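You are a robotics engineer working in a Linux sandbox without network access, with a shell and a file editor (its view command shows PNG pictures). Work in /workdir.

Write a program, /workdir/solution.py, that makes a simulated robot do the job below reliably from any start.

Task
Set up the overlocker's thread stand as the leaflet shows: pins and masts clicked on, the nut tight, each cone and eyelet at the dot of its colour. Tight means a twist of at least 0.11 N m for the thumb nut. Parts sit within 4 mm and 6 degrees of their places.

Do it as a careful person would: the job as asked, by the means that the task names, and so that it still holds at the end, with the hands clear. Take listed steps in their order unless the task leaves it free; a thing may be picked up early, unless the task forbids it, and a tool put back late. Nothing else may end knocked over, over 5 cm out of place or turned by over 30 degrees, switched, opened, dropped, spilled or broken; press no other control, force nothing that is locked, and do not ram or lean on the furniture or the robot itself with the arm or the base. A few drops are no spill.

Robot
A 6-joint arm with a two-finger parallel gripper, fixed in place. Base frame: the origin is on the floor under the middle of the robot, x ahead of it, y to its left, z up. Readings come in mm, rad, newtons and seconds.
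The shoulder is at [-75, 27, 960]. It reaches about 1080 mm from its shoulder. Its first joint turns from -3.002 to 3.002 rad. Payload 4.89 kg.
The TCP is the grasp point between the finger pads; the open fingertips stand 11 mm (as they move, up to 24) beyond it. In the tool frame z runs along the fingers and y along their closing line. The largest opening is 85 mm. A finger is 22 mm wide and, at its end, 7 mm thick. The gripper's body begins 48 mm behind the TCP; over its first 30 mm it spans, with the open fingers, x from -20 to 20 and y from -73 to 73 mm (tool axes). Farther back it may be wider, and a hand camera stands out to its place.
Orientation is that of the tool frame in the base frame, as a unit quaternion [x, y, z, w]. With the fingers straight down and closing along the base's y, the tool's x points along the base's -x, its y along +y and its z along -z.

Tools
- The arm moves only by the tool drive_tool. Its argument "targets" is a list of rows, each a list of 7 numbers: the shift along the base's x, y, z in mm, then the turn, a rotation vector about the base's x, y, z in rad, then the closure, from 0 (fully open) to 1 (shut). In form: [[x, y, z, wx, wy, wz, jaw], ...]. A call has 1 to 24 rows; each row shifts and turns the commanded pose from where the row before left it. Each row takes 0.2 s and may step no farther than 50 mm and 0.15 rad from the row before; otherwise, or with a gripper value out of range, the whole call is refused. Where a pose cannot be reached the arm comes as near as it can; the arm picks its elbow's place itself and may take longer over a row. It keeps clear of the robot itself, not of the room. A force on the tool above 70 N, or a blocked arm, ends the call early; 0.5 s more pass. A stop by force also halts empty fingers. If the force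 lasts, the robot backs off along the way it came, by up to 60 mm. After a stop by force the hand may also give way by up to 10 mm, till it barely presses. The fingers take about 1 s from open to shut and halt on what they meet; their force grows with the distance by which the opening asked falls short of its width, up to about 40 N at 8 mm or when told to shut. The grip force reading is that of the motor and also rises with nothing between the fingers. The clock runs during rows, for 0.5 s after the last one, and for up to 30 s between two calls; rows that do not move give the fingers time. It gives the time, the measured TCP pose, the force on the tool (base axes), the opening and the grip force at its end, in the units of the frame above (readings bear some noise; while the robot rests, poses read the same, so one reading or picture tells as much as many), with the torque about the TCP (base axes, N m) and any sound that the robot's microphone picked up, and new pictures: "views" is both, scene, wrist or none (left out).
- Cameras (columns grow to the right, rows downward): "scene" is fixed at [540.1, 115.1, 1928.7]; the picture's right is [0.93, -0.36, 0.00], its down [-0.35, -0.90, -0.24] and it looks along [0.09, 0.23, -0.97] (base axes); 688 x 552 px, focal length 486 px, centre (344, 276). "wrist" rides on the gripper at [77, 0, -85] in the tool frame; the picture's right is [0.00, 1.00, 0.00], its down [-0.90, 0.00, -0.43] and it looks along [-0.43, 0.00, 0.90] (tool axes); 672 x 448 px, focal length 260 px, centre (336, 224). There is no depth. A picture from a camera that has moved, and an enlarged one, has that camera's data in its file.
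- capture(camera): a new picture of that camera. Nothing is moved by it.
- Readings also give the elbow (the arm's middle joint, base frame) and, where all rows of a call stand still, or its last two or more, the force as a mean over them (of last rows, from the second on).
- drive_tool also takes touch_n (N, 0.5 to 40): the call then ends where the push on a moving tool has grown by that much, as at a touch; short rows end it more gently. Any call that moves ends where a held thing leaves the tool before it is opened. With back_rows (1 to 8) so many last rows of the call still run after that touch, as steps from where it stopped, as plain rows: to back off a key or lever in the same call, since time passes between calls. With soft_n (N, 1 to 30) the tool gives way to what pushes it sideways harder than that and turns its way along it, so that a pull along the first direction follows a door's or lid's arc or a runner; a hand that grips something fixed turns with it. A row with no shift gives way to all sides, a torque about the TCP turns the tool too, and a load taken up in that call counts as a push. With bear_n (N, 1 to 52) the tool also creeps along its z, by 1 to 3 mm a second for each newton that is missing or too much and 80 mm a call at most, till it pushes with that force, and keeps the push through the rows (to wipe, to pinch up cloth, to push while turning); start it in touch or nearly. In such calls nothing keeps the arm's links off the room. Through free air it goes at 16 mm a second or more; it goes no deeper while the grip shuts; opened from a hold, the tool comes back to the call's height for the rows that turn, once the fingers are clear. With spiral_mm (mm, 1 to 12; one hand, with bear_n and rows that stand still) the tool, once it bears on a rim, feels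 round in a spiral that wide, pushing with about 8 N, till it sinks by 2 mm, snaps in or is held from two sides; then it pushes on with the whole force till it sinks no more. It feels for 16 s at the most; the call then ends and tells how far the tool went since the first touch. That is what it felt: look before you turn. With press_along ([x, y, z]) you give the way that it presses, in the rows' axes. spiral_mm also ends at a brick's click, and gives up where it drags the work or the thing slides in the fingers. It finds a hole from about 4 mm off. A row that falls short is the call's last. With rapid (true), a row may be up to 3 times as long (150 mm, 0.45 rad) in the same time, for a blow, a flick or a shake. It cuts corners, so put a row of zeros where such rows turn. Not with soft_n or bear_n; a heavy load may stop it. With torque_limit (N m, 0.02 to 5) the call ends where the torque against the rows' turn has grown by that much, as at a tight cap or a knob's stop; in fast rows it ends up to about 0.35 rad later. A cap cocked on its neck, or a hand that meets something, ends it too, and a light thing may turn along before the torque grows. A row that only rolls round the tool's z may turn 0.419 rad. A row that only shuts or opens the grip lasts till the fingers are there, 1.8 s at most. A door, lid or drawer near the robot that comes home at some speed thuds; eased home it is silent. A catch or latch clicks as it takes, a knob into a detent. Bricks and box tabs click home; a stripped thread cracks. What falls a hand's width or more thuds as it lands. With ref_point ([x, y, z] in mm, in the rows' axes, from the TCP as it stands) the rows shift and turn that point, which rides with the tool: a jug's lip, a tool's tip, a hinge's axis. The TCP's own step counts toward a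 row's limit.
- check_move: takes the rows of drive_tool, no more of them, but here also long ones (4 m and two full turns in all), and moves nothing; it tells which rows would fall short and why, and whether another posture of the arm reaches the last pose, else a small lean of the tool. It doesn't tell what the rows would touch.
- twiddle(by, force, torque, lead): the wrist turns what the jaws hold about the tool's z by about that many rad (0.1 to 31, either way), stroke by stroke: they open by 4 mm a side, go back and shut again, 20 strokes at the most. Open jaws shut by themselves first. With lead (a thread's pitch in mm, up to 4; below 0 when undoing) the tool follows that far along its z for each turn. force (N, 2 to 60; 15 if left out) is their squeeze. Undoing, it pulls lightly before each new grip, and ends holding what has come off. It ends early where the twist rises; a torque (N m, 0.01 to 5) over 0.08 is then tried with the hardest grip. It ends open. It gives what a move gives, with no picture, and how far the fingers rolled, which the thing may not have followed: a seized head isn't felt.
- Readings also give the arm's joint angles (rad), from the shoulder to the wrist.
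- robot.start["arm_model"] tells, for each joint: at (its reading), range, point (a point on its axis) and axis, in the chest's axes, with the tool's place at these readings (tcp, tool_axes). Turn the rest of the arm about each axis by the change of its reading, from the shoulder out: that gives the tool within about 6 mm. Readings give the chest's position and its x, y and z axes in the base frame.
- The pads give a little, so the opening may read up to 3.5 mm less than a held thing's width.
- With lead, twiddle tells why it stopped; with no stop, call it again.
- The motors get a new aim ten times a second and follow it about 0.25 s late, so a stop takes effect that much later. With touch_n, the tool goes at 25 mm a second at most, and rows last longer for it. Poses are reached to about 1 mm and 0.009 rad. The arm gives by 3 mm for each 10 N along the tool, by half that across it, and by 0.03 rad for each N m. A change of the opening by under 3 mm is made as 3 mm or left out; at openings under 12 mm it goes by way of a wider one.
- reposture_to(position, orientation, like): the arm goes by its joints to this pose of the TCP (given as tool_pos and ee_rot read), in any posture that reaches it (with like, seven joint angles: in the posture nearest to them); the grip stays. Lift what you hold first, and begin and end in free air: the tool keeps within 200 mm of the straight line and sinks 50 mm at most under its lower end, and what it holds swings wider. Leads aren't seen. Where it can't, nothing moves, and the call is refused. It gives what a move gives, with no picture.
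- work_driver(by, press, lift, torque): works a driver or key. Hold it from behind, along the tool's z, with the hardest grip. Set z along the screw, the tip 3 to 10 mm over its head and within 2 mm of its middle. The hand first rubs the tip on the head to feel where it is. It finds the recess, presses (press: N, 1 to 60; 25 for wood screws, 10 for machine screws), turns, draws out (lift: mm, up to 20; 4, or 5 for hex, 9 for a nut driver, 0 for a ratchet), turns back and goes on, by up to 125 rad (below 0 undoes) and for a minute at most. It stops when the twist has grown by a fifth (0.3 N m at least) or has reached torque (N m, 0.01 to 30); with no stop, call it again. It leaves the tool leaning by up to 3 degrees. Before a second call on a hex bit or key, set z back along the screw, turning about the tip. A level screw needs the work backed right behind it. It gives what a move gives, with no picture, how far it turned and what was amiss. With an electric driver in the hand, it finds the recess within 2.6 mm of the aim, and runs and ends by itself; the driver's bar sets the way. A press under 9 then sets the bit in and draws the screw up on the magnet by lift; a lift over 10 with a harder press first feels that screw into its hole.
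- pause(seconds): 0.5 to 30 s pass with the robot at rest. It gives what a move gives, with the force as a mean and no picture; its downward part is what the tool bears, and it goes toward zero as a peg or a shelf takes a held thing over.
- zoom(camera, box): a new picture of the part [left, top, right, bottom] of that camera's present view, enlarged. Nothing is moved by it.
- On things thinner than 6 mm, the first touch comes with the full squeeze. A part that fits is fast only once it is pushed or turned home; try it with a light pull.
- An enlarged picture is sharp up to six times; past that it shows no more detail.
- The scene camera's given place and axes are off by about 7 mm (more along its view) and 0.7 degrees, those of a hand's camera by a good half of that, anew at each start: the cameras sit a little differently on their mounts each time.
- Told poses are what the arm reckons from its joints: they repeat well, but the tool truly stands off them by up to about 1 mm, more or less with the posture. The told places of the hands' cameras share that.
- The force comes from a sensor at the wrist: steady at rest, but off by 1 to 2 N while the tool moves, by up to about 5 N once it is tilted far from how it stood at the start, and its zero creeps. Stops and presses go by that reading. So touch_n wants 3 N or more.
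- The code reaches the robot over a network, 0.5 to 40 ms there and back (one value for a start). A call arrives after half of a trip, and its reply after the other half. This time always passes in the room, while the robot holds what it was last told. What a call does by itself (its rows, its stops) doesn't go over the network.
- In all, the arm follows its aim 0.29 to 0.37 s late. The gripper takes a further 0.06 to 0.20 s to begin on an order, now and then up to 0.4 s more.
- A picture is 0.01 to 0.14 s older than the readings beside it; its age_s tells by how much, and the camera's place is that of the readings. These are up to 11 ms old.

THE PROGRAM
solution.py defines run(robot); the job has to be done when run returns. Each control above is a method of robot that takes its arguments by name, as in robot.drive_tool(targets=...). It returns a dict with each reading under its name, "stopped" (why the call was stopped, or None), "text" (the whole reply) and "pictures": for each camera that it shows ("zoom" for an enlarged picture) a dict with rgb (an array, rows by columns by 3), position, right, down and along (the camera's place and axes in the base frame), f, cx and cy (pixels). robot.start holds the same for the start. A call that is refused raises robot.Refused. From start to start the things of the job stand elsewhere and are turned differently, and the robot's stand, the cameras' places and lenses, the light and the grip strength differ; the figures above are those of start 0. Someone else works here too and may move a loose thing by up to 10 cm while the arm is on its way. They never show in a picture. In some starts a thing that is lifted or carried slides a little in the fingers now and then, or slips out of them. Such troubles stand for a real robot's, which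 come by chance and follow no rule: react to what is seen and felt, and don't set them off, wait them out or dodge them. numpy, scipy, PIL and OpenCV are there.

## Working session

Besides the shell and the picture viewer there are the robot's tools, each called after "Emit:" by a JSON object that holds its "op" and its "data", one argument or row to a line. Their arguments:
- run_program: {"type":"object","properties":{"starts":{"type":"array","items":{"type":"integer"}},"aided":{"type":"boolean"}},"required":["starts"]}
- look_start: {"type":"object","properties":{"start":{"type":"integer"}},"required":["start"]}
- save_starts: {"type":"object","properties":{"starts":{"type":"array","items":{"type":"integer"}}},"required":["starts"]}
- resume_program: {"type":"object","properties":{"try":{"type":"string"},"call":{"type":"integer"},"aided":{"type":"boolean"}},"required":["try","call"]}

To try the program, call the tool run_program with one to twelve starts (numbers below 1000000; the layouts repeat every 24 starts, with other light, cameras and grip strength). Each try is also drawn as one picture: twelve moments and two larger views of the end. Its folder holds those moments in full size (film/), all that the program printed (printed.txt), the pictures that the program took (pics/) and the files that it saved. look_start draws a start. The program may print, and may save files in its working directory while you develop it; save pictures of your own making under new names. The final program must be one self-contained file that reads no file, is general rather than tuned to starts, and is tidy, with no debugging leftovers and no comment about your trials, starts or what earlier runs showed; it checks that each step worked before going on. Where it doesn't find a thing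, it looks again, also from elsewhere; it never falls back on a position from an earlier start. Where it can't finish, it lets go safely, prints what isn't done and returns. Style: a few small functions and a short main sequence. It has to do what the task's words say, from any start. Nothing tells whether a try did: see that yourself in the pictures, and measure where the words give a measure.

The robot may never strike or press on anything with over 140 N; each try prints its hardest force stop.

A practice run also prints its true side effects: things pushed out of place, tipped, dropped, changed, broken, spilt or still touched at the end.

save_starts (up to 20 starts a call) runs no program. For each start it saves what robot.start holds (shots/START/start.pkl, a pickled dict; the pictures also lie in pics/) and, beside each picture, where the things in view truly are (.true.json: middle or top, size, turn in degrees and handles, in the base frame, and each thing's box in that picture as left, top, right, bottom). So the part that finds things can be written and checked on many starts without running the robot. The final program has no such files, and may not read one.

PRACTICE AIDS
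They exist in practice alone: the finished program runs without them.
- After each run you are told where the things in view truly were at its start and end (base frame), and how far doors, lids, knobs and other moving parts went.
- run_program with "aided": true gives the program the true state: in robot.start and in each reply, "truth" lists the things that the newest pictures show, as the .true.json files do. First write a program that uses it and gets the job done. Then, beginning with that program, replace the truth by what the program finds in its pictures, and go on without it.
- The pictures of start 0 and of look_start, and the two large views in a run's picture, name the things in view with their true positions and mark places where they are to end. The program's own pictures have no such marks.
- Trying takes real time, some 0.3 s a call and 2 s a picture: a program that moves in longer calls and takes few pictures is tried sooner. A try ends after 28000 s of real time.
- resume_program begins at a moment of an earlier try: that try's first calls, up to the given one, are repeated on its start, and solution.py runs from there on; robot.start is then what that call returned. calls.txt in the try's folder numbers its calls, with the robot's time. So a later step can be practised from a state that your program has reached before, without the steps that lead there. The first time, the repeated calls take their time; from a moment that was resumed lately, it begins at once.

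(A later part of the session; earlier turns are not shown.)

Emit:
{"op": "run_program", "data": {
  "starts": [262,1009,2019,3007,4013,5006,6008,7026]
}}

```text
start 262: the program ran to its end; ended at 1226 s after 583 calls; force stops 0; side effects: none; picture: runs/045_start262/film.png
truly, at the start (base frame, mm): thread stand base middle [564.0, 448.0, 756.0], turned -46.0 degrees; cone holder middle [1017.0, 163.0, 756.0], turned -119.0 degrees; thread cone middle [477.0, 860.0, 795.0], turned 121.0 degrees; cone holder middle [716.0, 214.0, 756.0], turned -102.0 degrees; thread cone middle [365.0, 588.0, 795.0], turned -8.0 degrees; cone holder middle [623.0, 57.0, 756.0], turned -171.0 degrees; thread cone middle [543.0, 716.0, 795.0], turned -146.0 degrees; cone holder middle [714.0, 492.0, 756.0], turned 117.0 degrees; thread cone middle [325.0, 745.0, 795.0], turned 107.0 degrees; thread guide bar middle [510.0, 282.0, 746.0], turned -50.0 degrees; long mast middle [883.0, 62.0, 752.0], turned 130.0 degrees; mast extension middle [834.0, 251.0, 796.0], turned -65.0 degrees; spool pin middle [143.0, 682.0, 748.0], turned -159.0 degrees; spool pin middle [238.0, 648.0, 748.0], turned -132.0 degrees; spool pin middle [296.0, 462.0, 748.0], turned -39.0 degrees; spool pin middle [353.0, 436.0, 749.0], turned 35.0 degrees
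truly, at the end (base frame, mm): thread stand base middle [564.0, 448.0, 756.0], turned -46.0 degrees; cone holder middle [582.0, 411.0, 780.0], turned -120.0 degrees; thread cone middle [475.0, 524.0, 807.0], turned 44.0 degrees; cone holder middle [636.0, 354.0, 780.0], turned -89.0 degrees; thread cone middle [527.0, 467.0, 807.0], turned -39.0 degrees; cone holder middle [528.0, 467.0, 780.0], turned 143.0 degrees; thread cone middle [581.0, 412.0, 807.0], turned -178.0 degrees; cone holder middle [475.0, 523.0, 780.0], turned 64.0 degrees; thread cone middle [637.0, 355.0, 807.0], turned 29.0 degrees; thread guide bar middle [596.0, 479.0, 950.0], turned -47.0 degrees; long mast middle [601.0, 483.0, 815.0], turned 133.0 degrees; mast extension middle [601.0, 483.0, 911.0], turned -46.0 degrees; spool pin middle [582.0, 411.0, 785.0], turned 44.0 degrees; spool pin middle [636.0, 354.0, 785.0], turned 89.0 degrees; thumb nut middle [601.0, 483.0, 964.0], turned -165.0 degrees
Setback: the cone holder is not where it should be.
Setback: the blue cone slipped out of the fingers.
The thread stand is set up.

start 1009: the program ran to its end; ended at 1365 s after 646 calls; force stops 0; side effects: none; picture: runs/045_start1009/film.png
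truly, at the start (base frame, mm): thread stand base middle [729.0, 507.0, 756.0], turned 116.0 degrees; cone holder middle [543.0, 339.0, 756.0], turned 114.0 degrees; thread cone middle [448.0, 826.0, 795.0], turned -32.0 degrees; cone holder middle [856.0, 100.0, 756.0], turned -51.0 degrees; thread cone middle [483.0, 628.0, 795.0], turned -58.0 degrees; cone holder middle [885.0, 298.0, 756.0], turned -2.0 degrees; thread cone middle [541.0, 732.0, 795.0], turned -12.0 degrees; cone holder middle [992.0, 258.0, 756.0], turned -32.0 degrees; thread cone middle [381.0, 740.0, 795.0], turned 153.0 degrees; thread guide bar middle [637.0, 354.0, 746.0], turned 133.0 degrees; long mast middle [1098.0, 233.0, 752.0], turned -48.0 degrees; mast extension middle [1018.0, 151.0, 796.0], turned -45.0 degrees; spool pin middle [258.0, 705.0, 748.0], turned 126.0 degrees; spool pin middle [333.0, 524.0, 748.0], turned 177.0 degrees; spool pin middle [394.0, 576.0, 748.0], turned -92.0 degrees; spool pin middle [453.0, 521.0, 748.0], turned 169.0 degrees
truly, at the end (base frame, mm): thread stand base middle [729.0, 507.0, 756.0], turned 116.0 degrees; cone holder middle [759.0, 478.0, 780.0], turned 82.0 degrees; thread cone middle [790.0, 407.0, 807.0], turned 69.0 degrees; thread cone middle [759.0, 478.0, 807.0], turned -20.0 degrees; cone holder middle [724.0, 548.0, 780.0], turned 54.0 degrees; thread cone middle [723.0, 548.0, 807.0], turned 0.0 degrees; cone holder middle [791.0, 407.0, 780.0], turned 23.0 degrees; thread cone middle [689.0, 619.0, 807.0], turned 134.0 degrees; thread guide bar middle [689.0, 488.0, 950.0], turned 116.0 degrees; long mast middle [683.0, 485.0, 815.0], turned -154.0 degrees; mast extension middle [683.0, 485.0, 911.0], turned -64.0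 degrees; thumb nut middle [683.0, 485.0, 964.0], turned 126.0 degrees
Setback: the arm stopped short (stopped in row 11: the held thing left the tool; the commanded pose is now the measured one).
Setback: the guide bar is not where it should be.
Setback: the arm stopped short (stopped in row 5: the held thing left the tool; the commanded pose is now the measured one).
Setback: the arm stopped short (stopped in row 5: the held thing left the tool; the commanded pose is now the measured one).
The thread stand is set up.

start 2019: the program ran to its end; ended at 1175 s after 540 calls; force stops 0; side effects: none; picture: runs/045_start2019/film.png
truly, at the start (base frame, mm): thread stand base middle [677.0, 588.0, 756.0], turned 47.0 degrees; cone holder middle [831.0, 162.0, 756.0], turned 93.0 degrees; thread cone middle [639.0, 797.0, 795.0], turned 173.0 degrees; cone holder middle [611.0, 257.0, 756.0], turned 67.0 degrees; thread cone middle [443.0, 617.0, 795.0], turned 46.0 degrees; cone holder middle [1075.0, 152.0, 756.0], turned -109.0 degrees; thread cone middle [534.0, 724.0, 795.0], turned -65.0 degrees; cone holder middle [747.0, 204.0, 756.0], turned 152.0 degrees; thread cone middle [438.0, 840.0, 795.0], turned 66.0 degrees; thread guide bar middle [445.0, 384.0, 746.0], turned 137.0 degrees; long mast middle [815.0, 326.0, 752.0], turned 108.0 degrees; mast extension middle [907.0, 192.0, 796.0], turned -61.0 degrees; spool pin middle [266.0, 721.0, 749.0], turned -60.0 degrees; spool pin middle [379.0, 666.0, 748.0], turned -65.0 degrees; spool pin middle [401.0, 562.0, 748.0], turned -102.0 degrees; spool pin middle [462.0, 494.0, 749.0], turned 3.0 degrees
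truly, at the end (base frame, mm): thread stand base middle [677.0, 588.0, 756.0], turned 47.0 degrees; thread cone middle [607.0, 494.0, 807.0], turned -170.0 degrees; cone holder middle [713.0, 608.0, 780.0], turned 83.0 degrees; thread cone middle [659.0, 551.0, 807.0], turned 108.0 degrees; cone holder middle [607.0, 494.0, 780.0], turned -77.0 degrees; thread cone middle [712.0, 608.0, 807.0], turned -3.0 degrees; cone holder middle [660.0, 551.0, 780.0], turned -176.0 degrees; thread cone middle [766.0, 664.0, 807.0], turned 99.0 degrees; thread guide bar middle [644.0, 618.0, 950.0], turned 47.0 degrees; long mast middle [639.0, 623.0, 815.0], turned -133.0 degrees; mast extension middle [639.0, 623.0, 911.0], turned -43.0 degrees; thumb nut middle [639.0, 623.0, 964.0], turned 139.0 degrees
The thread stand is set up.

start 3007: the program ran to its end; ended at 1329 s after 618 calls; force stops 0; side effects: none; picture: runs/045_start3007/film.png
truly, at the start (base frame, mm): thread stand base middle [575.0, -398.0, 756.0], turned -132.0 degrees; cone holder middle [675.0, -516.0, 756.0], turned 177.0 degrees; thread cone middle [932.0, -184.0, 795.0], turned -168.0 degrees; cone holder middle [339.0, -825.0, 756.0], turned 69.0 degrees; thread cone middle [658.0, -143.0, 795.0], turned -132.0 degrees; cone holder middle [159.0, -574.0, 756.0], turned 166.0 degrees; thread cone middle [761.0, -447.0, 795.0], turned 94.0 degrees; cone holder middle [296.0, -685.0, 756.0], turned 53.0 degrees; thread cone middle [818.0, -104.0, 795.0], turned 48.0 degrees; thread guide bar middle [342.0, -368.0, 746.0], turned 75.0 degrees; long mast middle [222.0, -719.0, 752.0], turned 44.0 degrees; mast extension middle [330.0, -580.0, 796.0], turned -148.0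 degrees; spool pin middle [842.0, -3.0, 749.0], turned -139.0 degrees; spool pin middle [673.0, -34.0, 749.0], turned 106.0 degrees; spool pin middle [607.0, -74.0, 748.0], turned 48.0 degrees; spool pin middle [452.0, -201.0, 748.0], turned -178.0 degrees
truly, at the end (base frame, mm): thread stand base middle [575.0, -398.0, 756.0], turned -132.0 degrees; thread cone middle [644.0, -303.0, 807.0], turned 165.0 degrees; cone holder middle [487.0, -477.0, 780.0], turned 57.0 degrees; thread cone middle [592.0, -362.0, 807.0], turned -87.0 degrees; thread cone middle [540.0, -419.0, 807.0], turned 172.0 degrees; cone holder middle [540.0, -419.0, 780.0], turned -4.0 degrees; thread cone middle [488.0, -477.0, 807.0], turned 51.0 degrees; thread guide bar middle [608.0, -428.0, 950.0], turned -132.0 degrees; long mast middle [613.0, -432.0, 815.0], turned 139.0 degrees; mast extension middle [613.0, -432.0, 911.0], turned -132.0 degrees; spool pin middle [488.0, -477.0, 785.0], turned 122.0 degrees; thumb nut middle [613.0, -432.0, 964.0], turned 147.0 degrees
Setback: the spool pin did not come up.
Setback: the arm stopped short (stopped in row 10: the held thing left the tool; the commanded pose is now the measured one).
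The thread stand is set up.

start 4013: the program ran to its end; ended at 1164 s after 549 calls; force stops 0; side effects: none; picture: runs/045_start4013/film.png
truly, at the start (base frame, mm): thread stand base middle [608.0, 559.0, 756.0], turned -46.0 degrees; cone holder middle [961.0, 366.0, 756.0], turned -51.0 degrees; thread cone middle [300.0, 953.0, 795.0], turned -139.0 degrees; cone holder middle [754.0, 279.0, 756.0], turned -12.0 degrees; thread cone middle [332.0, 700.0, 795.0], turned 174.0 degrees; cone holder middle [871.0, 481.0, 756.0], turned -37.0 degrees; thread cone middle [499.0, 783.0, 795.0], turned 71.0 degrees; cone holder middle [829.0, 97.0, 756.0], turned 29.0 degrees; thread cone middle [278.0, 796.0, 795.0], turned 148.0 degrees; thread guide bar middle [500.0, 434.0, 746.0], turned 136.0 degrees; long mast middle [951.0, 177.0, 752.0], turned -86.0 degrees; mast extension middle [878.0, 290.0, 796.0], turned -29.0 degrees; spool pin middle [116.0, 763.0, 748.0], turned 179.0 degrees; spool pin middle [220.0, 719.0, 748.0], turned 170.0 degrees; spool pin middle [260.0, 618.0, 748.0], turned -127.0 degrees; spool pin middle [378.0, 587.0, 748.0], turned -120.0 degrees
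truly, at the end (base frame, mm): thread stand base middle [608.0, 559.0, 756.0], turned -46.0 degrees; cone holder middle [680.0, 466.0, 780.0], turned -82.0 degrees; thread cone middle [518.0, 635.0, 807.0], turned -169.0 degrees; cone holder middle [572.0, 578.0, 780.0], turned -22.0 degrees; thread cone middle [572.0, 578.0, 807.0], turned -173.0 degrees; cone holder middle [626.0, 522.0, 780.0], turned -53.0 degrees; thread cone middle [626.0, 522.0, 807.0], turned 100.0 degrees; cone holder middle [517.0, 634.0, 780.0], turned 43.0 degrees; thread cone middle [681.0, 466.0, 807.0], turned 163.0 degrees; thread guide bar middle [640.0, 590.0, 950.0], turned -46.0 degrees; long mast middle [644.0, 595.0, 815.0], turned -46.0 degrees; mast extension middle [644.0, 595.0, 911.0], turned 44.0 degrees; thumb nut middle [644.0, 595.0, 964.0], turned 0.0 degrees
The thread stand is set up.

start 5006: the program ran to its end; ended at 1263 s after 597 calls; force stops 0; side effects: none; picture: runs/045_start5006/film.png
truly, at the start (base frame, mm): thread stand base middle [735.0, 383.0, 756.0], turned -33.0 degrees; cone holder middle [716.0, 137.0, 756.0], turned -120.0 degrees; thread cone middle [403.0, 654.0, 795.0], turned -32.0 degrees; cone holder middle [855.0, 102.0, 756.0], turned 78.0 degrees; thread cone middle [462.0, 369.0, 795.0], turned -77.0 degrees; cone holder middle [927.0, 185.0, 756.0], turned 17.0 degrees; thread cone middle [561.0, 583.0, 795.0], turned -48.0 degrees; cone holder middle [990.0, -84.0, 756.0], turned -107.0 degrees; thread cone middle [299.0, 595.0, 795.0], turned 160.0 degrees; thread guide bar middle [669.0, 51.0, 746.0], turned -40.0 degrees; long mast middle [1015.0, 177.0, 752.0], turned 45.0 degrees; mast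 extension middle [992.0, 32.0, 796.0], turned -40.0 degrees; spool pin middle [254.0, 528.0, 748.0], turned -169.0 degrees; spool pin middle [296.0, 435.0, 748.0], turned 135.0 degrees; spool pin middle [430.0, 524.0, 749.0], turned -40.0 degrees; spool pin middle [514.0, 242.0, 749.0], turned -60.0 degrees
truly, at the end (base frame, mm): thread stand base middle [735.0, 383.0, 756.0], turned -34.0 degrees; thread cone middle [630.0, 437.0, 807.0], turned -50.0 degrees; thread cone middle [695.0, 393.0, 807.0], turned -80.0 degrees; thread cone middle [760.0, 350.0, 807.0], turned -52.0 degrees; thread cone middle [826.0, 308.0, 807.0], turned 142.0 degrees; thread guide bar middle [760.0, 420.0, 950.0], turned -33.0 degrees; long mast middle [763.0, 426.0, 815.0], turned -123.0 degrees; mast extension middle [763.0, 426.0, 911.0], turned 57.0 degrees; thumb nut middle [763.0, 426.0, 964.0], turned 145.0 degrees
Setback: the arm stopped short (stopped in row 5: the held thing left the tool; the commanded pose is now the measured one).
The thread stand is set up.

start 6008: the program ran to its end; ended at 1241 s after 601 calls; force stops 0; side effects: none; picture: runs/045_start6008/film.png
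truly, at the start (base frame, mm): thread stand base middle [558.0, -409.0, 756.0], turned -137.0 degrees; cone holder middle [307.0, -540.0, 756.0], turned 85.0 degrees; thread cone middle [946.0, -180.0, 795.0], turned -84.0 degrees; cone holder middle [340.0, -818.0, 756.0], turned -12.0 degrees; thread cone middle [685.0, -188.0, 795.0], turned -139.0 degrees; cone holder middle [435.0, -298.0, 756.0], turned 113.0 degrees; thread cone middle [864.0, -265.0, 795.0], turned -115.0 degrees; cone holder middle [461.0, -694.0, 756.0], turned -131.0 degrees; thread cone middle [824.0, -107.0, 795.0], turned 176.0 degrees; thread guide bar middle [253.0, -402.0, 746.0], turned 40.0 degrees; long mast middle [272.0, -682.0, 752.0], turned -141.0 degrees; mast extension middle [379.0, -619.0, 796.0], turned -136.0 degrees; spool pin middle [748.0, 28.0, 748.0], turned 79.0 degrees; spool pin middle [715.0, -90.0, 748.0], turned 178.0 degrees; spool pin middle [650.0, -34.0, 748.0], turned 134.0 degrees; spool pin middle [475.0, -207.0, 749.0], turned -82.0 degrees
truly, at the end (base frame, mm): thread stand base middle [558.0, -409.0, 756.0], turned -137.0 degrees; cone holder middle [635.0, -321.0, 780.0], turned 144.0 degrees; thread cone middle [635.0, -321.0, 807.0], turned -116.0 degrees; cone holder middle [463.0, -480.0, 780.0], turned -15.0 degrees; thread cone middle [578.0, -374.0, 807.0], turned -124.0 degrees; cone holder middle [578.0, -373.0, 780.0], turned 142.0 degrees; thread cone middle [521.0, -428.0, 807.0], turned -102.0 degrees; cone holder middle [520.0, -427.0, 780.0], turned -147.0 degrees; thread cone middle [463.0, -481.0, 807.0], turned 175.0 degrees; thread guide bar middle [588.0, -442.0, 950.0], turned -137.0 degrees; long mast middle [592.0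, -447.0, 815.0], turned 133.0 degrees; mast extension middle [592.0, -447.0, 911.0], turned -137.0 degrees; thumb nut middle [592.0, -447.0, 964.0], turned 3.0 degrees
Setback: the arm stopped short (stopped in row 6: the held thing left the tool; the commanded pose is now the measured one).
Setback: the cone holder slipped out of the fingers.
The thread stand is set up.

start 7026: the program ran to its end; ended at 1217 s after 567 calls; force stops 0; side effects: none; picture: runs/045_start7026/film.png
truly, at the start (base frame, mm): thread stand base middle [668.0, 536.0, 756.0], turned 131.0 degrees; cone holder middle [480.0, 458.0, 756.0], turned 83.0 degrees; thread cone middle [393.0, 858.0, 795.0], turned 66.0 degrees; cone holder middle [852.0, 55.0, 756.0], turned -72.0 degrees; thread cone middle [473.0, 677.0, 795.0], turned -42.0 degrees; cone holder middle [817.0, 348.0, 756.0], turned 82.0 degrees; thread cone middle [671.0, 767.0, 795.0], turned 18.0 degrees; cone holder middle [879.0, 434.0, 756.0], turned 144.0 degrees; thread cone middle [377.0, 719.0, 795.0], turned -22.0 degrees; thread guide bar middle [687.0, 213.0, 746.0], turned 123.0 degrees; long mast middle [883.0, 306.0, 752.0], turned -134.0 degrees; mast extension middle [879.0, 183.0, 796.0], turned -58.0 degrees; spool pin middle [228.0, 743.0, 748.0], turned -102.0 degrees; spool pin middle [303.0, 630.0, 748.0], turned 102.0 degrees; spool pin middle [359.0, 541.0, 748.0], turned -97.0 degrees; spool pin middle [394.0, 609.0, 749.0], turned -152.0 degrees
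truly, at the end (base frame, mm): thread stand base middle [668.0, 536.0, 756.0], turned 131.0 degrees; thread cone middle [756.0, 455.0, 807.0], turned 92.0 degrees; thread cone middle [703.0, 515.0, 807.0], turned 104.0 degrees; thread cone middle [653.0, 574.0, 807.0], turned -136.0 degrees; thread cone middle [601.0, 633.0, 807.0], turned 19.0 degrees; thread guide bar middle [635.0, 508.0, 950.0], turned 130.0 degrees; long mast middle [630.0, 503.0, 815.0], turned -49.0 degrees; mast extension middle [630.0, 503.0, 911.0], turned -49.0 degrees; thumb nut middle [630.0, 503.0, 964.0], turned -158.0 degrees
The thread stand is set up.
```

```bash
cd /workdir; cat dev/sweep1.txt | cut -c1-200; sort -k3 -n -r dev/mem.txt | head -3
```

```text
ok  041_start251 d 674 slid 0 rel 116 pin:0 pin:0 hol:0 hol:0 mas:7 ext:1 bar:35 nut:7 yel:12 gre:17 red:17 blu:17 
ok  040_start245 d 806 slid 0 rel -1 pin:1 pin:0 hol:1 hol:0 mas:7 ext:1 bar:33 nut:7 blu:16 red:16 gre:16 yel:16 
ok  041_start268 d 826 slid 0 rel 67 pin:0 pin:0 hol:0 hol:1 mas:7 ext:1 bar:34 nut:7 blu:119 red:53 gre:17 yel:17 
ok  042_start256 d 755 slid 0 rel 17 pin:0 pin:0 hol:0 hol:0 mas:7 ext:1 bar:33 nut:7 blu:12 red:16 gre:16 yel:17 
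ok  042_start261 d 697 slid 0 rel -11 pin:0 pin:0 hol:0 hol:0 mas:6 ext:0 bar:32 nut:7 blu:12 red:16 gre:16 yel:16 
ok  040_start240 d 783 slid 0 rel 79 pin:0 pin:0 hol:0 hol:1 mas:6 ext:0 bar:34 nut:7 blu:17 red:17 gre:32 yel:18 
ok  042_start253 d 745 slid 0 rel 105 pin:0 pin:0 hol:0 hol:1 mas:7 ext:1 bar:35 nut:7 yel:13 gre:17 red:17 blu:17 
ok  042_start253 d 727 slid 0 rel -157 pin:0 pin:0 hol:0 hol:0 mas:7 ext:1 bar:35 nut:7 yel:11 gre:15 red:15 blu:15 
ok  041_start250 d 748 slid 0 rel 169 pin:0 pin:0 hol:0 hol:0 mas:6 ext:0 bar:39 nut:7 yel:12 gre:16 red:16 blu:16 
ok  041_start250 d 641 slid 0 rel -14 pin:0 pin:0 hol:0 hol:0 mas:7 ext:1 bar:33 nut:7 blu:12 red:16 gre:16 yel:16 
ok  041_start250 d 674 slid 0 rel 176 pin:0 pin:0 hol:0 hol:0 mas:7 ext:1 bar:34 nut:7 yel:11 gre:16 red:16 blu:16 
ok  041_start248 d 625 slid 0 rel 171 pin:0 pin:0 hol:0 hol:0 mas:7 ext:1 bar:36 nut:7 yel:11 gre:16 red:16 blu:16 
ok  040_start241 d 877 slid 36 rel 86 pin:0 pin:0 hol:1 hol:1 mas:7 ext:1 bar:35 nut:7 blu:46 red:109 gre:109 yel:42 
ok  042_start257 d 732 slid 0 rel -71 pin:0 pin:0 hol:0 hol:0 mas:7 ext:1 bar:34 nut:7 blu:11 red:15 gre:15 yel:15 
ok  041_start249 d 838 slid 0 rel 86 pin:0 pin:0 hol:1 hol:1 mas:7 ext:1 bar:34 nut:7 blu:46 red:109 gre:88 yel:42 
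ok  041_start251 d 749 slid 0 rel 120 pin:0 pin:0 hol:0 hol:0 mas:8 ext:2 bar:35 nut:7 yel:12 gre:17 red:17 blu:17 
ok  040_start241 d 839 slid 40 rel -107 pin:0 pin:0 hol:0 hol:1 mas:7 ext:1 bar:35 nut:7 yel:10 gre:15 red:15 blu:15 
ok  040_start243 d 843 slid 0 rel 91 pin:0 pin:0 hol:0 hol:1 mas:7 ext:1 bar:35 nut:7 yel:46 gre:109 red:109 blu:45 
ok  041_start263 d 782 slid 0 rel 101 pin:0 pin:0 hol:0 hol:1 mas:7 ext:1 bar:35 nut:7 yel:17 gre:17 red:21 blu:17 
ok  041_start255 d 898 slid 60 rel -169 pin:6 pin:0 hol:6 hol:0 mas:7 ext:1 bar:35 nut:7 yel:18 gre:16 red:15 blu:15 
ok  040_start242 d 757 slid 0 rel 88 pin:0 pin:0 hol:1 hol:1 mas:7 ext:1 bar:35 nut:7 blu:18 red:31 gre:30 yel:20 
ok  042_start254 d 718 slid 0 rel -158 pin:0 pin:0 hol:0 hol:0 mas:7 ext:1 bar:35 nut:7 yel:11 gre:15 red:15 blu:15 
ok  042_start258 d 799 slid 0 rel -169 pin:1 pin:0 hol:1 hol:0 mas:7 ext:1 bar:35 nut:7 yel:11 gre:16 red:15 blu:15 
ok  040_start243 d 866 slid 20 rel 92 pin:0 pin:0 hol:0 hol:1 mas:7 ext:1 bar:35 nut:7 yel:47 gre:109 red:109 blu:45 
ok  040_start245 d 791 slid 0 rel 101 pin:0 pin:0 hol:0 hol:1 mas:7 ext:1 bar:35 nut:7 yel:17 gre:17 red:21 blu:17 
ok  040_start246 d 727 slid 0 rel 175 pin:0 pin:0 hol:0 hol:0 mas:7 ext:1 bar:34 nut:7 yel:11 gre:16 red:16 blu:16 
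ok  041_start249 d 842 slid 44 rel -92 pin:0 pin:0 hol:1 hol:1 mas:7 ext:1 bar:34 nut:7 yel:10 gre:15 red:15 blu:16 
ok  042_start253 d 782 slid 0 rel 20 pin:0 pin:0 hol:0 hol:0 mas:7 ext:1 bar:33 nut:7 blu:16 red:16 gre:17 yel:17 
ok  041_start259 d 546 slid 0 rel 78 pin:0 pin:0 hol:0 hol:1 mas:7 ext:1 bar:34 nut:7 blu:16 red:18 gre:21 yel:21 
ok  042_start258 d 816 slid 16 rel -86 pin:0 pin:0 hol:0 hol:1 mas:7 ext:1 bar:34 nut:7 blu:10 red:15 gre:15 yel:15 
ok  042_start256 d 827 slid 0 rel 92 pin:0 pin:0 hol:0 hol:1 mas:7 ext:1 bar:35 nut:7 yel:43 gre:89 red:89 blu:32 
ok  042_start253 d 752 slid 0 rel -78 pin:0 pin:0 hol:0 hol:1 mas:7 ext:1 bar:33 nut:7 blu:10 red:15 gre:15 yel:15 
ok  042_start252 d 675 slid 0 rel -92 pin:0 pin:0 hol:1 hol:1 mas:6 ext:0 bar:33 nut:7 yel:10 gre:16 red:16 blu:16 
ok  041_start263 d 802 slid 0 rel -91 pin:0 pin:0 hol:1 hol:0 mas:7 ext:1 bar:34 nut:7 yel:10 gre:15 red:16 blu:16 
Mem:            3984        3552         180          13         507         431
Mem:            3984        3288         458          13         493         695
Mem:            3984        3239         491          13         510         745
```

```bash
cd /workdir && python3 - <<'E'
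import cv2,glob,numpy as np
ims=[]
for d in sorted(glob.glob('runs/045_*')):
    im=cv2.imread(d+'/film.png')[600:1000,70:570].copy()
    cv2.putText(im,d[9:],(5,390),0,.7,(255,255,255),2); ims.append(im)
cv2.imwrite('dev/end045.png',np.vstack([np.hstack(ims[:4]),np.hstack(ims[4:])]))
E
ls runs/045_start262 runs/045_start262/film
```

```text
runs/045_start262:
calls.txt
film
film.png
pics
printed.txt
solution.py

runs/045_start262/film:
00_0s.png
01_67s.png
02_142s.png
03_231s.png
04_332s.png
05_444s.png
06_602s.png
07_675s.png
08_788s.png
09_963s.png
10_1055s.png
11_1226s.png
```

View /workdir/dev/end045.png

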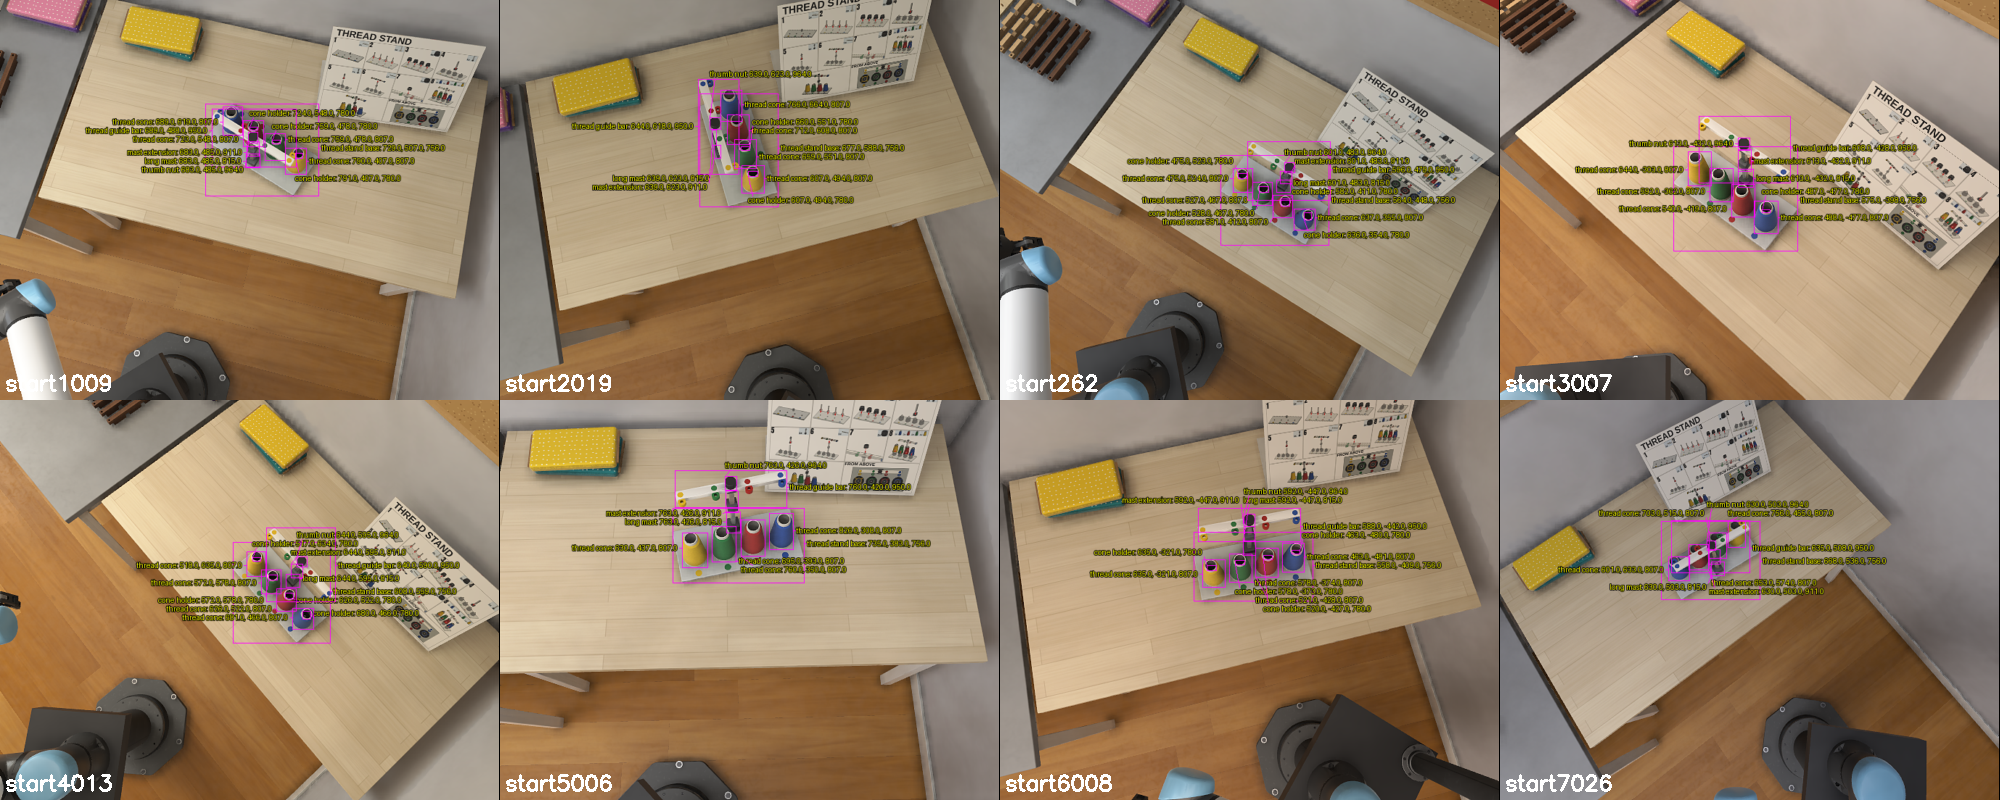

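Emit:
{"op": "run_program", "data": {
  "starts": [9000,19034,29044,39078,49113,59124,69159,79196]
}}

```text
start 9000: the program ran to its end; ended at 1192 s after 593 calls; force stops 0; side effects: none; picture: runs/046_start9000/film.png
truly, at the start (base frame, mm): thread stand base middle [568.0, 531.0, 756.0], turned -134.0 degrees; cone holder middle [748.0, 224.0, 756.0], turned 35.0 degrees; thread cone middle [366.0, 761.0, 795.0], turned 20.0 degrees; cone holder middle [963.0, 339.0, 756.0], turned 159.0 degrees; thread cone middle [440.0, 621.0, 795.0], turned 67.0 degrees; cone holder middle [760.0, 49.0, 756.0], turned 125.0 degrees; thread cone middle [512.0, 722.0, 795.0], turned -62.0 degrees; cone holder middle [840.0, 436.0, 756.0], turned -170.0 degrees; thread cone middle [259.0, 732.0, 795.0], turned 147.0 degrees; thread guide bar middle [610.0, 200.0, 746.0], turned -42.0 degrees; long mast middle [1049.0, 206.0, 752.0], turned -146.0 degrees; mast extension middle [815.0, 139.0, 796.0], turned -14.0 degrees; spool pin middle [185.0, 657.0, 748.0], turned -75.0 degrees; spool pin middle [303.0, 612.0, 748.0], turned 159.0 degrees; spool pin middle [275.0, 541.0, 749.0], turned -144.0 degrees; spool pin middle [314.0, 472.0, 748.0], turned -144.0 degrees
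truly, at the end (base frame, mm): thread stand base middle [568.0, 531.0, 756.0], turned -134.0 degrees; thread cone middle [640.0, 624.0, 807.0], turned -69.0 degrees; thread cone middle [586.0, 568.0, 807.0], turned 7.0 degrees; thread cone middle [531.0, 512.0, 807.0], turned -121.0 degrees; cone holder middle [477.0, 456.0, 780.0], turned -148.0 degrees; thread cone middle [477.0, 455.0, 807.0], turned 73.0 degrees; thread guide bar middle [600.0, 500.0, 950.0], turned -134.0 degrees; long mast middle [604.0, 495.0, 815.0], turned -44.0 degrees; mast extension middle [604.0, 495.0, 911.0], turned 46.0 degrees; thumb nut middle [604.0, 495.0, 964.0], turned 84.0 degrees
Setback: the cone holder is not where it should be.
Setback: the arm stopped short (stopped in row 4: the held thing left the tool; the commanded pose is now the measured one).
The thread stand is set up.

start 19034: the program ran to its end; ended at 1061 s after 518 calls; force stops 0; side effects: none; picture: runs/046_start19034/film.png
truly, at the start (base frame, mm): thread stand base middle [592.0, 577.0, 756.0], turned -133.0 degrees; cone holder middle [726.0, 286.0, 756.0], turned 63.0 degrees; thread cone middle [490.0, 899.0, 795.0], turned 52.0 degrees; cone holder middle [822.0, 230.0, 756.0], turned -149.0 degrees; thread cone middle [409.0, 663.0, 795.0], turned -177.0 degrees; cone holder middle [779.0, 416.0, 756.0], turned -119.0 degrees; thread cone middle [545.0, 790.0, 795.0], turned -167.0 degrees; cone holder middle [839.0, 334.0, 756.0], turned 71.0 degrees; thread cone middle [279.0, 869.0, 795.0], turned 112.0 degrees; thread guide bar middle [663.0, 190.0, 746.0], turned -59.0 degrees; long mast middle [1010.0, 264.0, 752.0], turned -178.0 degrees; mast extension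 middle [903.0, 244.0, 796.0], turned -48.0 degrees; spool pin middle [230.0, 760.0, 749.0], turned -50.0 degrees; spool pin middle [323.0, 743.0, 748.0], turned 106.0 degrees; spool pin middle [324.0, 529.0, 748.0], turned 166.0 degrees; spool pin middle [403.0, 444.0, 749.0], turned 36.0 degrees
truly, at the end (base frame, mm): thread stand base middle [592.0, 577.0, 756.0], turned -133.0 degrees; thread cone middle [661.0, 672.0, 807.0], turned -51.0 degrees; thread cone middle [608.0, 616.0, 807.0], turned 125.0 degrees; thread cone middle [556.0, 558.0, 807.0], turned 135.0 degrees; thread cone middle [503.0, 502.0, 807.0], turned 39.0 degrees; thread guide bar middle [624.0, 547.0, 950.0], turned -133.0 degrees; long mast middle [629.0, 542.0, 815.0], turned -43.0 degrees; mast extension middle [629.0, 542.0, 911.0], turned -43.0 degrees; thumb nut middle [629.0, 542.0, 964.0], turned 67.0 degrees
The thread stand is set up.

start 29044: the program ran to its end; ended at 324 s after 132 calls; force stops 5, the hardest at 432 N; side effects: pressed on thread table with the arm or base; picture: runs/046_start29044/film.png
truly, at the start (base frame, mm): thread stand base middle [659.0, 526.0, 756.0], turned -59.0 degrees; cone holder middle [766.0, 202.0, 756.0], turned 2.0 degrees; thread cone middle [366.0, 818.0, 795.0], turned 148.0 degrees; cone holder middle [937.0, 267.0, 756.0], turned 119.0 degrees; thread cone middle [430.0, 475.0, 795.0], turned 146.0 degrees; cone holder middle [605.0, 324.0, 756.0], turned -167.0 degrees; thread cone middle [443.0, 700.0, 795.0], turned 135.0 degrees; cone holder middle [795.0, 309.0, 756.0], turned 176.0 degrees; thread cone middle [286.0, 661.0, 795.0], turned -40.0 degrees; thread guide bar middle [574.0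, 230.0, 746.0], turned -46.0 degrees; long mast middle [1010.0, 187.0, 752.0], turned 162.0 degrees; mast extension middle [901.0, 192.0, 796.0], turned -51.0 degrees; spool pin middle [186.0, 607.0, 748.0], turned -71.0 degrees; spool pin middle [228.0, 537.0, 748.0], turned -46.0 degrees; spool pin middle [327.0, 528.0, 748.0], turned -42.0 degrees; spool pin middle [473.0, 382.0, 749.0], turned 106.0 degrees
truly, at the end (base frame, mm): thread stand base middle [659.0, 526.0, 756.0], turned -59.0 degrees; cone holder middle [766.0, 202.0, 756.0], turned 2.0 degrees; thread cone middle [446.0, 811.0, 795.0], turned 162.0 degrees; cone holder middle [937.0, 267.0, 756.0], turned 119.0 degrees; thread cone middle [430.0, 475.0, 795.0], turned 146.0 degrees; cone holder middle [605.0, 324.0, 756.0], turned -167.0 degrees; thread cone middle [498.0, 679.0, 795.0], turned 148.0 degrees; cone holder middle [795.0, 309.0, 756.0], turned 176.0 degrees; thread cone middle [414.0, 572.0, 795.0], turned -73.0 degrees; thread guide bar middle [574.0, 230.0, 746.0], turned -46.0 degrees; long mast middle [1010.0, 187.0, 752.0], turned 162.0 degrees; mast extension middle [901.0, 192.0, 796.0], turned -51.0 degrees; spool pin middle [190.0, 750.0, 749.0], turned 3.0 degrees; spool pin middle [628.0, 553.0, 785.0], turned -120.0 degrees; spool pin middle [588.0, 620.0, 785.0], turned 32.0 degrees; spool pin middle [473.0, 382.0, 749.0], turned 106.0 degrees
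Setback: the arm finds no clear way.
Setback: the arm finds no clear way.
Setback: the arm finds no clear way.
Setback: the arm finds no clear way.
Setback: the arm finds no clear way.
Setback: the arm finds no clear way.
Not done: spool pin not on, spool pin not on, cone holder not on, cone holder not on, cone holder not on, cone holder not on, long mast not on, mast extension not on, guide bar not on, thumb nut not on, yellow cone not on, green cone not on, red cone not on, blue cone not on.

start 39078: the program ran to its end; ended at 1391 s after 636 calls; force stops 0; side effects: none; picture: runs/046_start39078/film.png
truly, at the start (base frame, mm): thread stand base middle [714.0, 451.0, 756.0], turned 122.0 degrees; cone holder middle [898.0, 274.0, 756.0], turned 98.0 degrees; thread cone middle [408.0, 819.0, 795.0], turned 113.0 degrees; cone holder middle [861.0, 78.0, 756.0], turned 48.0 degrees; thread cone middle [432.0, 555.0, 795.0], turned -96.0 degrees; cone holder middle [1020.0, 263.0, 756.0], turned -124.0 degrees; thread cone middle [548.0, 676.0, 795.0], turned 3.0 degrees; cone holder middle [1040.0, 22.0, 756.0], turned -38.0 degrees; thread cone middle [325.0, 678.0, 795.0], turned -160.0 degrees; thread guide bar middle [680.0, 213.0, 746.0], turned -57.0 degrees; long mast middle [910.0, 152.0, 752.0], turned 143.0 degrees; mast extension middle [963.0, 44.0, 796.0], turned -43.0 degrees; spool pin middle [232.0, 569.0, 748.0], turned -156.0 degrees; spool pin middle [291.0, 496.0, 748.0], turned 166.0 degrees; spool pin middle [401.0, 443.0, 749.0], turned -171.0 degrees; spool pin middle [528.0, 316.0, 749.0], turned -152.0 degrees
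truly, at the end (base frame, mm): thread stand base middle [714.0, 451.0, 756.0], turned 122.0 degrees; thread cone middle [787.0, 360.0, 807.0], turned -93.0 degrees; thread cone middle [745.0, 426.0, 807.0], turned 51.0 degrees; thread cone middle [704.0, 491.0, 807.0], turned 140.0 degrees; thread cone middle [664.0, 558.0, 807.0], turned -40.0 degrees; thread guide bar middle [677.0, 428.0, 950.0], turned 122.0 degrees; long mast middle [671.0, 424.0, 815.0], turned -58.0 degrees; mast extension middle [671.0, 424.0, 911.0], turned 32.0 degrees; thumb nut middle [671.0, 424.0, 964.0], turned 89.0 degrees
Setback: the spool pin did not come up.
Setback: the arm stopped short (stopped in row 5: the held thing left the tool; the commanded pose is now the measured one).
Setback: the arm stopped short (stopped in row 16: the held thing left the tool; the commanded pose is now the measured one).
Setback: the yellow cone did not come up.
The thread stand is set up.

start 49113: the program ran to its end; ended at 1144 s after 546 calls; force stops 0; side effects: none; picture: runs/046_start49113/film.png
truly, at the start (base frame, mm): thread stand base middle [681.0, 585.0, 756.0], turned -131.0 degrees; cone holder middle [764.0, 271.0, 756.0], turned -118.0 degrees; thread cone middle [506.0, 809.0, 795.0], turned 83.0 degrees; cone holder middle [795.0, -17.0, 756.0], turned -147.0 degrees; thread cone middle [392.0, 590.0, 795.0], turned 35.0 degrees; cone holder middle [1023.0, 91.0, 756.0], turned 103.0 degrees; thread cone middle [540.0, 678.0, 795.0], turned -49.0 degrees; cone holder middle [652.0, 334.0, 756.0], turned -143.0 degrees; thread cone middle [352.0, 768.0, 795.0], turned -167.0 degrees; thread guide bar middle [817.0, 387.0, 746.0], turned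 143.0 degrees; long mast middle [846.0, 189.0, 752.0], turned -180.0 degrees; mast extension middle [948.0, 153.0, 796.0], turned -57.0 degrees; spool pin middle [274.0, 583.0, 748.0], turned -124.0 degrees; spool pin middle [351.0, 502.0, 748.0], turned 110.0 degrees; spool pin middle [404.0, 438.0, 749.0], turned -149.0 degrees; spool pin middle [554.0, 313.0, 749.0], turned 60.0 degrees
truly, at the end (base frame, mm): thread stand base middle [681.0, 585.0, 756.0], turned -131.0 degrees; cone holder middle [697.0, 624.0, 780.0], turned -99.0 degrees; thread cone middle [748.0, 682.0, 807.0], turned 11.0 degrees; cone holder middle [646.0, 565.0, 780.0], turned -98.0 degrees; thread cone middle [696.0, 623.0, 807.0], turned -21.0 degrees; cone holder middle [594.0, 506.0, 780.0], turned 138.0 degrees; thread cone middle [645.0, 564.0, 807.0], turned -105.0 degrees; thread cone middle [593.0, 505.0, 807.0], turned 122.0 degrees; thread guide bar middle [714.0, 557.0, 950.0], turned -131.0 degrees; long mast middle [719.0, 552.0, 815.0], turned -41.0 degrees; mast extension middle [719.0, 552.0, 911.0], turned -41.0 degrees; thumb nut middle [719.0, 552.0, 964.0], turned -177.0 degrees
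The thread stand is set up.

start 59124: the program ran to its end; ended at 1097 s after 534 calls; force stops 0; side effects: none; picture: runs/046_start59124/film.png
truly, at the start (base frame, mm): thread stand base middle [590.0, 412.0, 756.0], turned -45.0 degrees; cone holder middle [760.0, 231.0, 756.0], turned 56.0 degrees; thread cone middle [341.0, 689.0, 795.0], turned -100.0 degrees; cone holder middle [803.0, -50.0, 756.0], turned -41.0 degrees; thread cone middle [361.0, 535.0, 795.0], turned -17.0 degrees; cone holder middle [682.0, 533.0, 756.0], turned -178.0 degrees; thread cone middle [587.0, 648.0, 795.0], turned -38.0 degrees; cone holder middle [775.0, 130.0, 756.0], turned 50.0 degrees; thread cone middle [189.0, 667.0, 795.0], turned -82.0 degrees; thread guide bar middle [563.0, 231.0, 746.0], turned -59.0 degrees; long mast middle [908.0, 248.0, 752.0], turned 100.0 degrees; mast extension middle [718.0, 104.0, 796.0], turned -39.0 degrees; spool pin middle [105.0, 562.0, 747.0], turned -66.0 degrees; spool pin middle [257.0, 560.0, 773.0], turned -73.0 degrees; spool pin middle [226.0, 474.0, 748.0], turned 163.0 degrees; spool pin middle [329.0, 410.0, 748.0], turned -156.0 degrees
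truly, at the end (base frame, mm): thread stand base middle [591.0, 412.0, 756.0], turned -45.0 degrees; thread cone middle [499.0, 487.0, 807.0], turned -146.0 degrees; cone holder middle [499.0, 487.0, 780.0], turned -24.0 degrees; thread cone middle [555.0, 432.0, 807.0], turned -50.0 degrees; thread cone middle [608.0, 377.0, 807.0], turned -68.0 degrees; cone holder middle [554.0, 431.0, 780.0], turned 65.0 degrees; thread cone middle [663.0, 321.0, 807.0], turned -127.0 degrees; thread guide bar middle [622.0, 443.0, 950.0], turned -45.0 degrees; long mast middle [627.0, 448.0, 815.0], turned -135.0 degrees; mast extension middle [627.0, 448.0, 911.0], turned 45.0 degrees; thumb nut middle [627.0, 448.0, 964.0], turned -75.0 degrees
Setback: the arm stopped short (stopped in row 6: the held thing left the tool; the commanded pose is now the measured one).
The thread stand is set up.

start 69159: the program ran to its end; ended at 1232 s after 581 calls; force stops 0; side effects: none; picture: runs/046_start69159/film.png
truly, at the start (base frame, mm): thread stand base middle [710.0, 600.0, 756.0], turned 53.0 degrees; cone holder middle [802.0, 438.0, 756.0], turned -8.0 degrees; thread cone middle [340.0, 833.0, 795.0], turned -52.0 degrees; cone holder middle [765.0, 83.0, 756.0], turned 46.0 degrees; thread cone middle [469.0, 597.0, 795.0], turned -158.0 degrees; cone holder middle [793.0, 313.0, 756.0], turned 122.0 degrees; thread cone middle [595.0, 712.0, 795.0], turned -149.0 degrees; cone holder middle [823.0, -42.0, 756.0], turned 171.0 degrees; thread cone middle [422.0, 764.0, 795.0], turned -124.0 degrees; thread guide bar middle [652.0, 253.0, 746.0], turned -19.0 degrees; long mast middle [986.0, 216.0, 752.0], turned -121.0 degrees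; mast extension middle [871.0, 120.0, 796.0], turned -33.0 degrees; spool pin middle [197.0, 669.0, 748.0], turned 120.0 degrees; spool pin middle [331.0, 687.0, 748.0], turned -84.0 degrees; spool pin middle [417.0, 437.0, 748.0], turned 110.0 degrees; spool pin middle [506.0, 373.0, 749.0], turned -100.0 degrees
truly, at the end (base frame, mm): thread stand base middle [673.0, 575.0, 756.0], turned 57.0 degrees; thread cone middle [621.0, 470.0, 807.0], turned 5.0 degrees; thread cone middle [663.0, 535.0, 807.0], turned -85.0 degrees; thread cone middle [706.0, 601.0, 807.0], turned -62.0 degrees; thread cone middle [748.0, 666.0, 807.0], turned -82.0 degrees; thread guide bar middle [637.0, 599.0, 950.0], turned 57.0 degrees; long mast middle [631.0, 603.0, 815.0], turned 57.0 degrees; mast extension middle [631.0, 603.0, 911.0], turned 57.0 degrees; thumb nut middle [631.0, 603.0, 964.0], turned -94.0 degrees
Setback: something has been moved.
The thread stand is set up.

start 79196: the program ran to its end; ended at 1147 s after 568 calls; force stops 0; side effects: none; picture: runs/046_start79196/film.png
truly, at the start (base frame, mm): thread stand base middle [547.0, 590.0, 756.0], turned -135.0 degrees; cone holder middle [819.0, 126.0, 756.0], turned -132.0 degrees; thread cone middle [249.0, 927.0, 795.0], turned 56.0 degrees; cone holder middle [680.0, 509.0, 756.0], turned 69.0 degrees; thread cone middle [361.0, 727.0, 795.0], turned -140.0 degrees; cone holder middle [831.0, 417.0, 756.0], turned -145.0 degrees; thread cone middle [489.0, 799.0, 795.0], turned 23.0 degrees; cone holder middle [813.0, 280.0, 756.0], turned 21.0 degrees; thread cone middle [209.0, 816.0, 795.0], turned 59.0 degrees; thread guide bar middle [605.0, 326.0,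 746.0], turned -90.0 degrees; long mast middle [902.0, 334.0, 752.0], turned -13.0 degrees; mast extension middle [716.0, 229.0, 796.0], turned -79.0 degrees; spool pin middle [130.0, 717.0, 748.0], turned -149.0 degrees; spool pin middle [276.0, 758.0, 748.0], turned 172.0 degrees; spool pin middle [222.0, 658.0, 749.0], turned -137.0 degrees; spool pin middle [408.0, 436.0, 749.0], turned 121.0 degrees
truly, at the end (base frame, mm): thread stand base middle [547.0, 590.0, 756.0], turned -135.0 degrees; thread cone middle [620.0, 682.0, 807.0], turned -49.0 degrees; cone holder middle [455.0, 517.0, 780.0], turned 100.0 degrees; thread cone middle [565.0, 626.0, 807.0], turned 145.0 degrees; cone holder middle [511.0, 572.0, 780.0], turned -159.0 degrees; thread cone middle [510.0, 572.0, 807.0], turned -53.0 degrees; cone holder middle [565.0, 628.0, 780.0], turned 22.0 degrees; thread cone middle [455.0, 516.0, 807.0], turned -31.0 degrees; thread guide bar middle [578.0, 560.0, 950.0], turned -135.0 degrees; long mast middle [583.0, 554.0, 815.0], turned -135.0 degrees; mast extension middle [583.0, 554.0, 911.0], turned -45.0 degrees; thumb nut middle [583.0, 554.0, 964.0], turned -70.0 degrees
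Setback: the cone holder is not where it should be.
The thread stand is set up.
```

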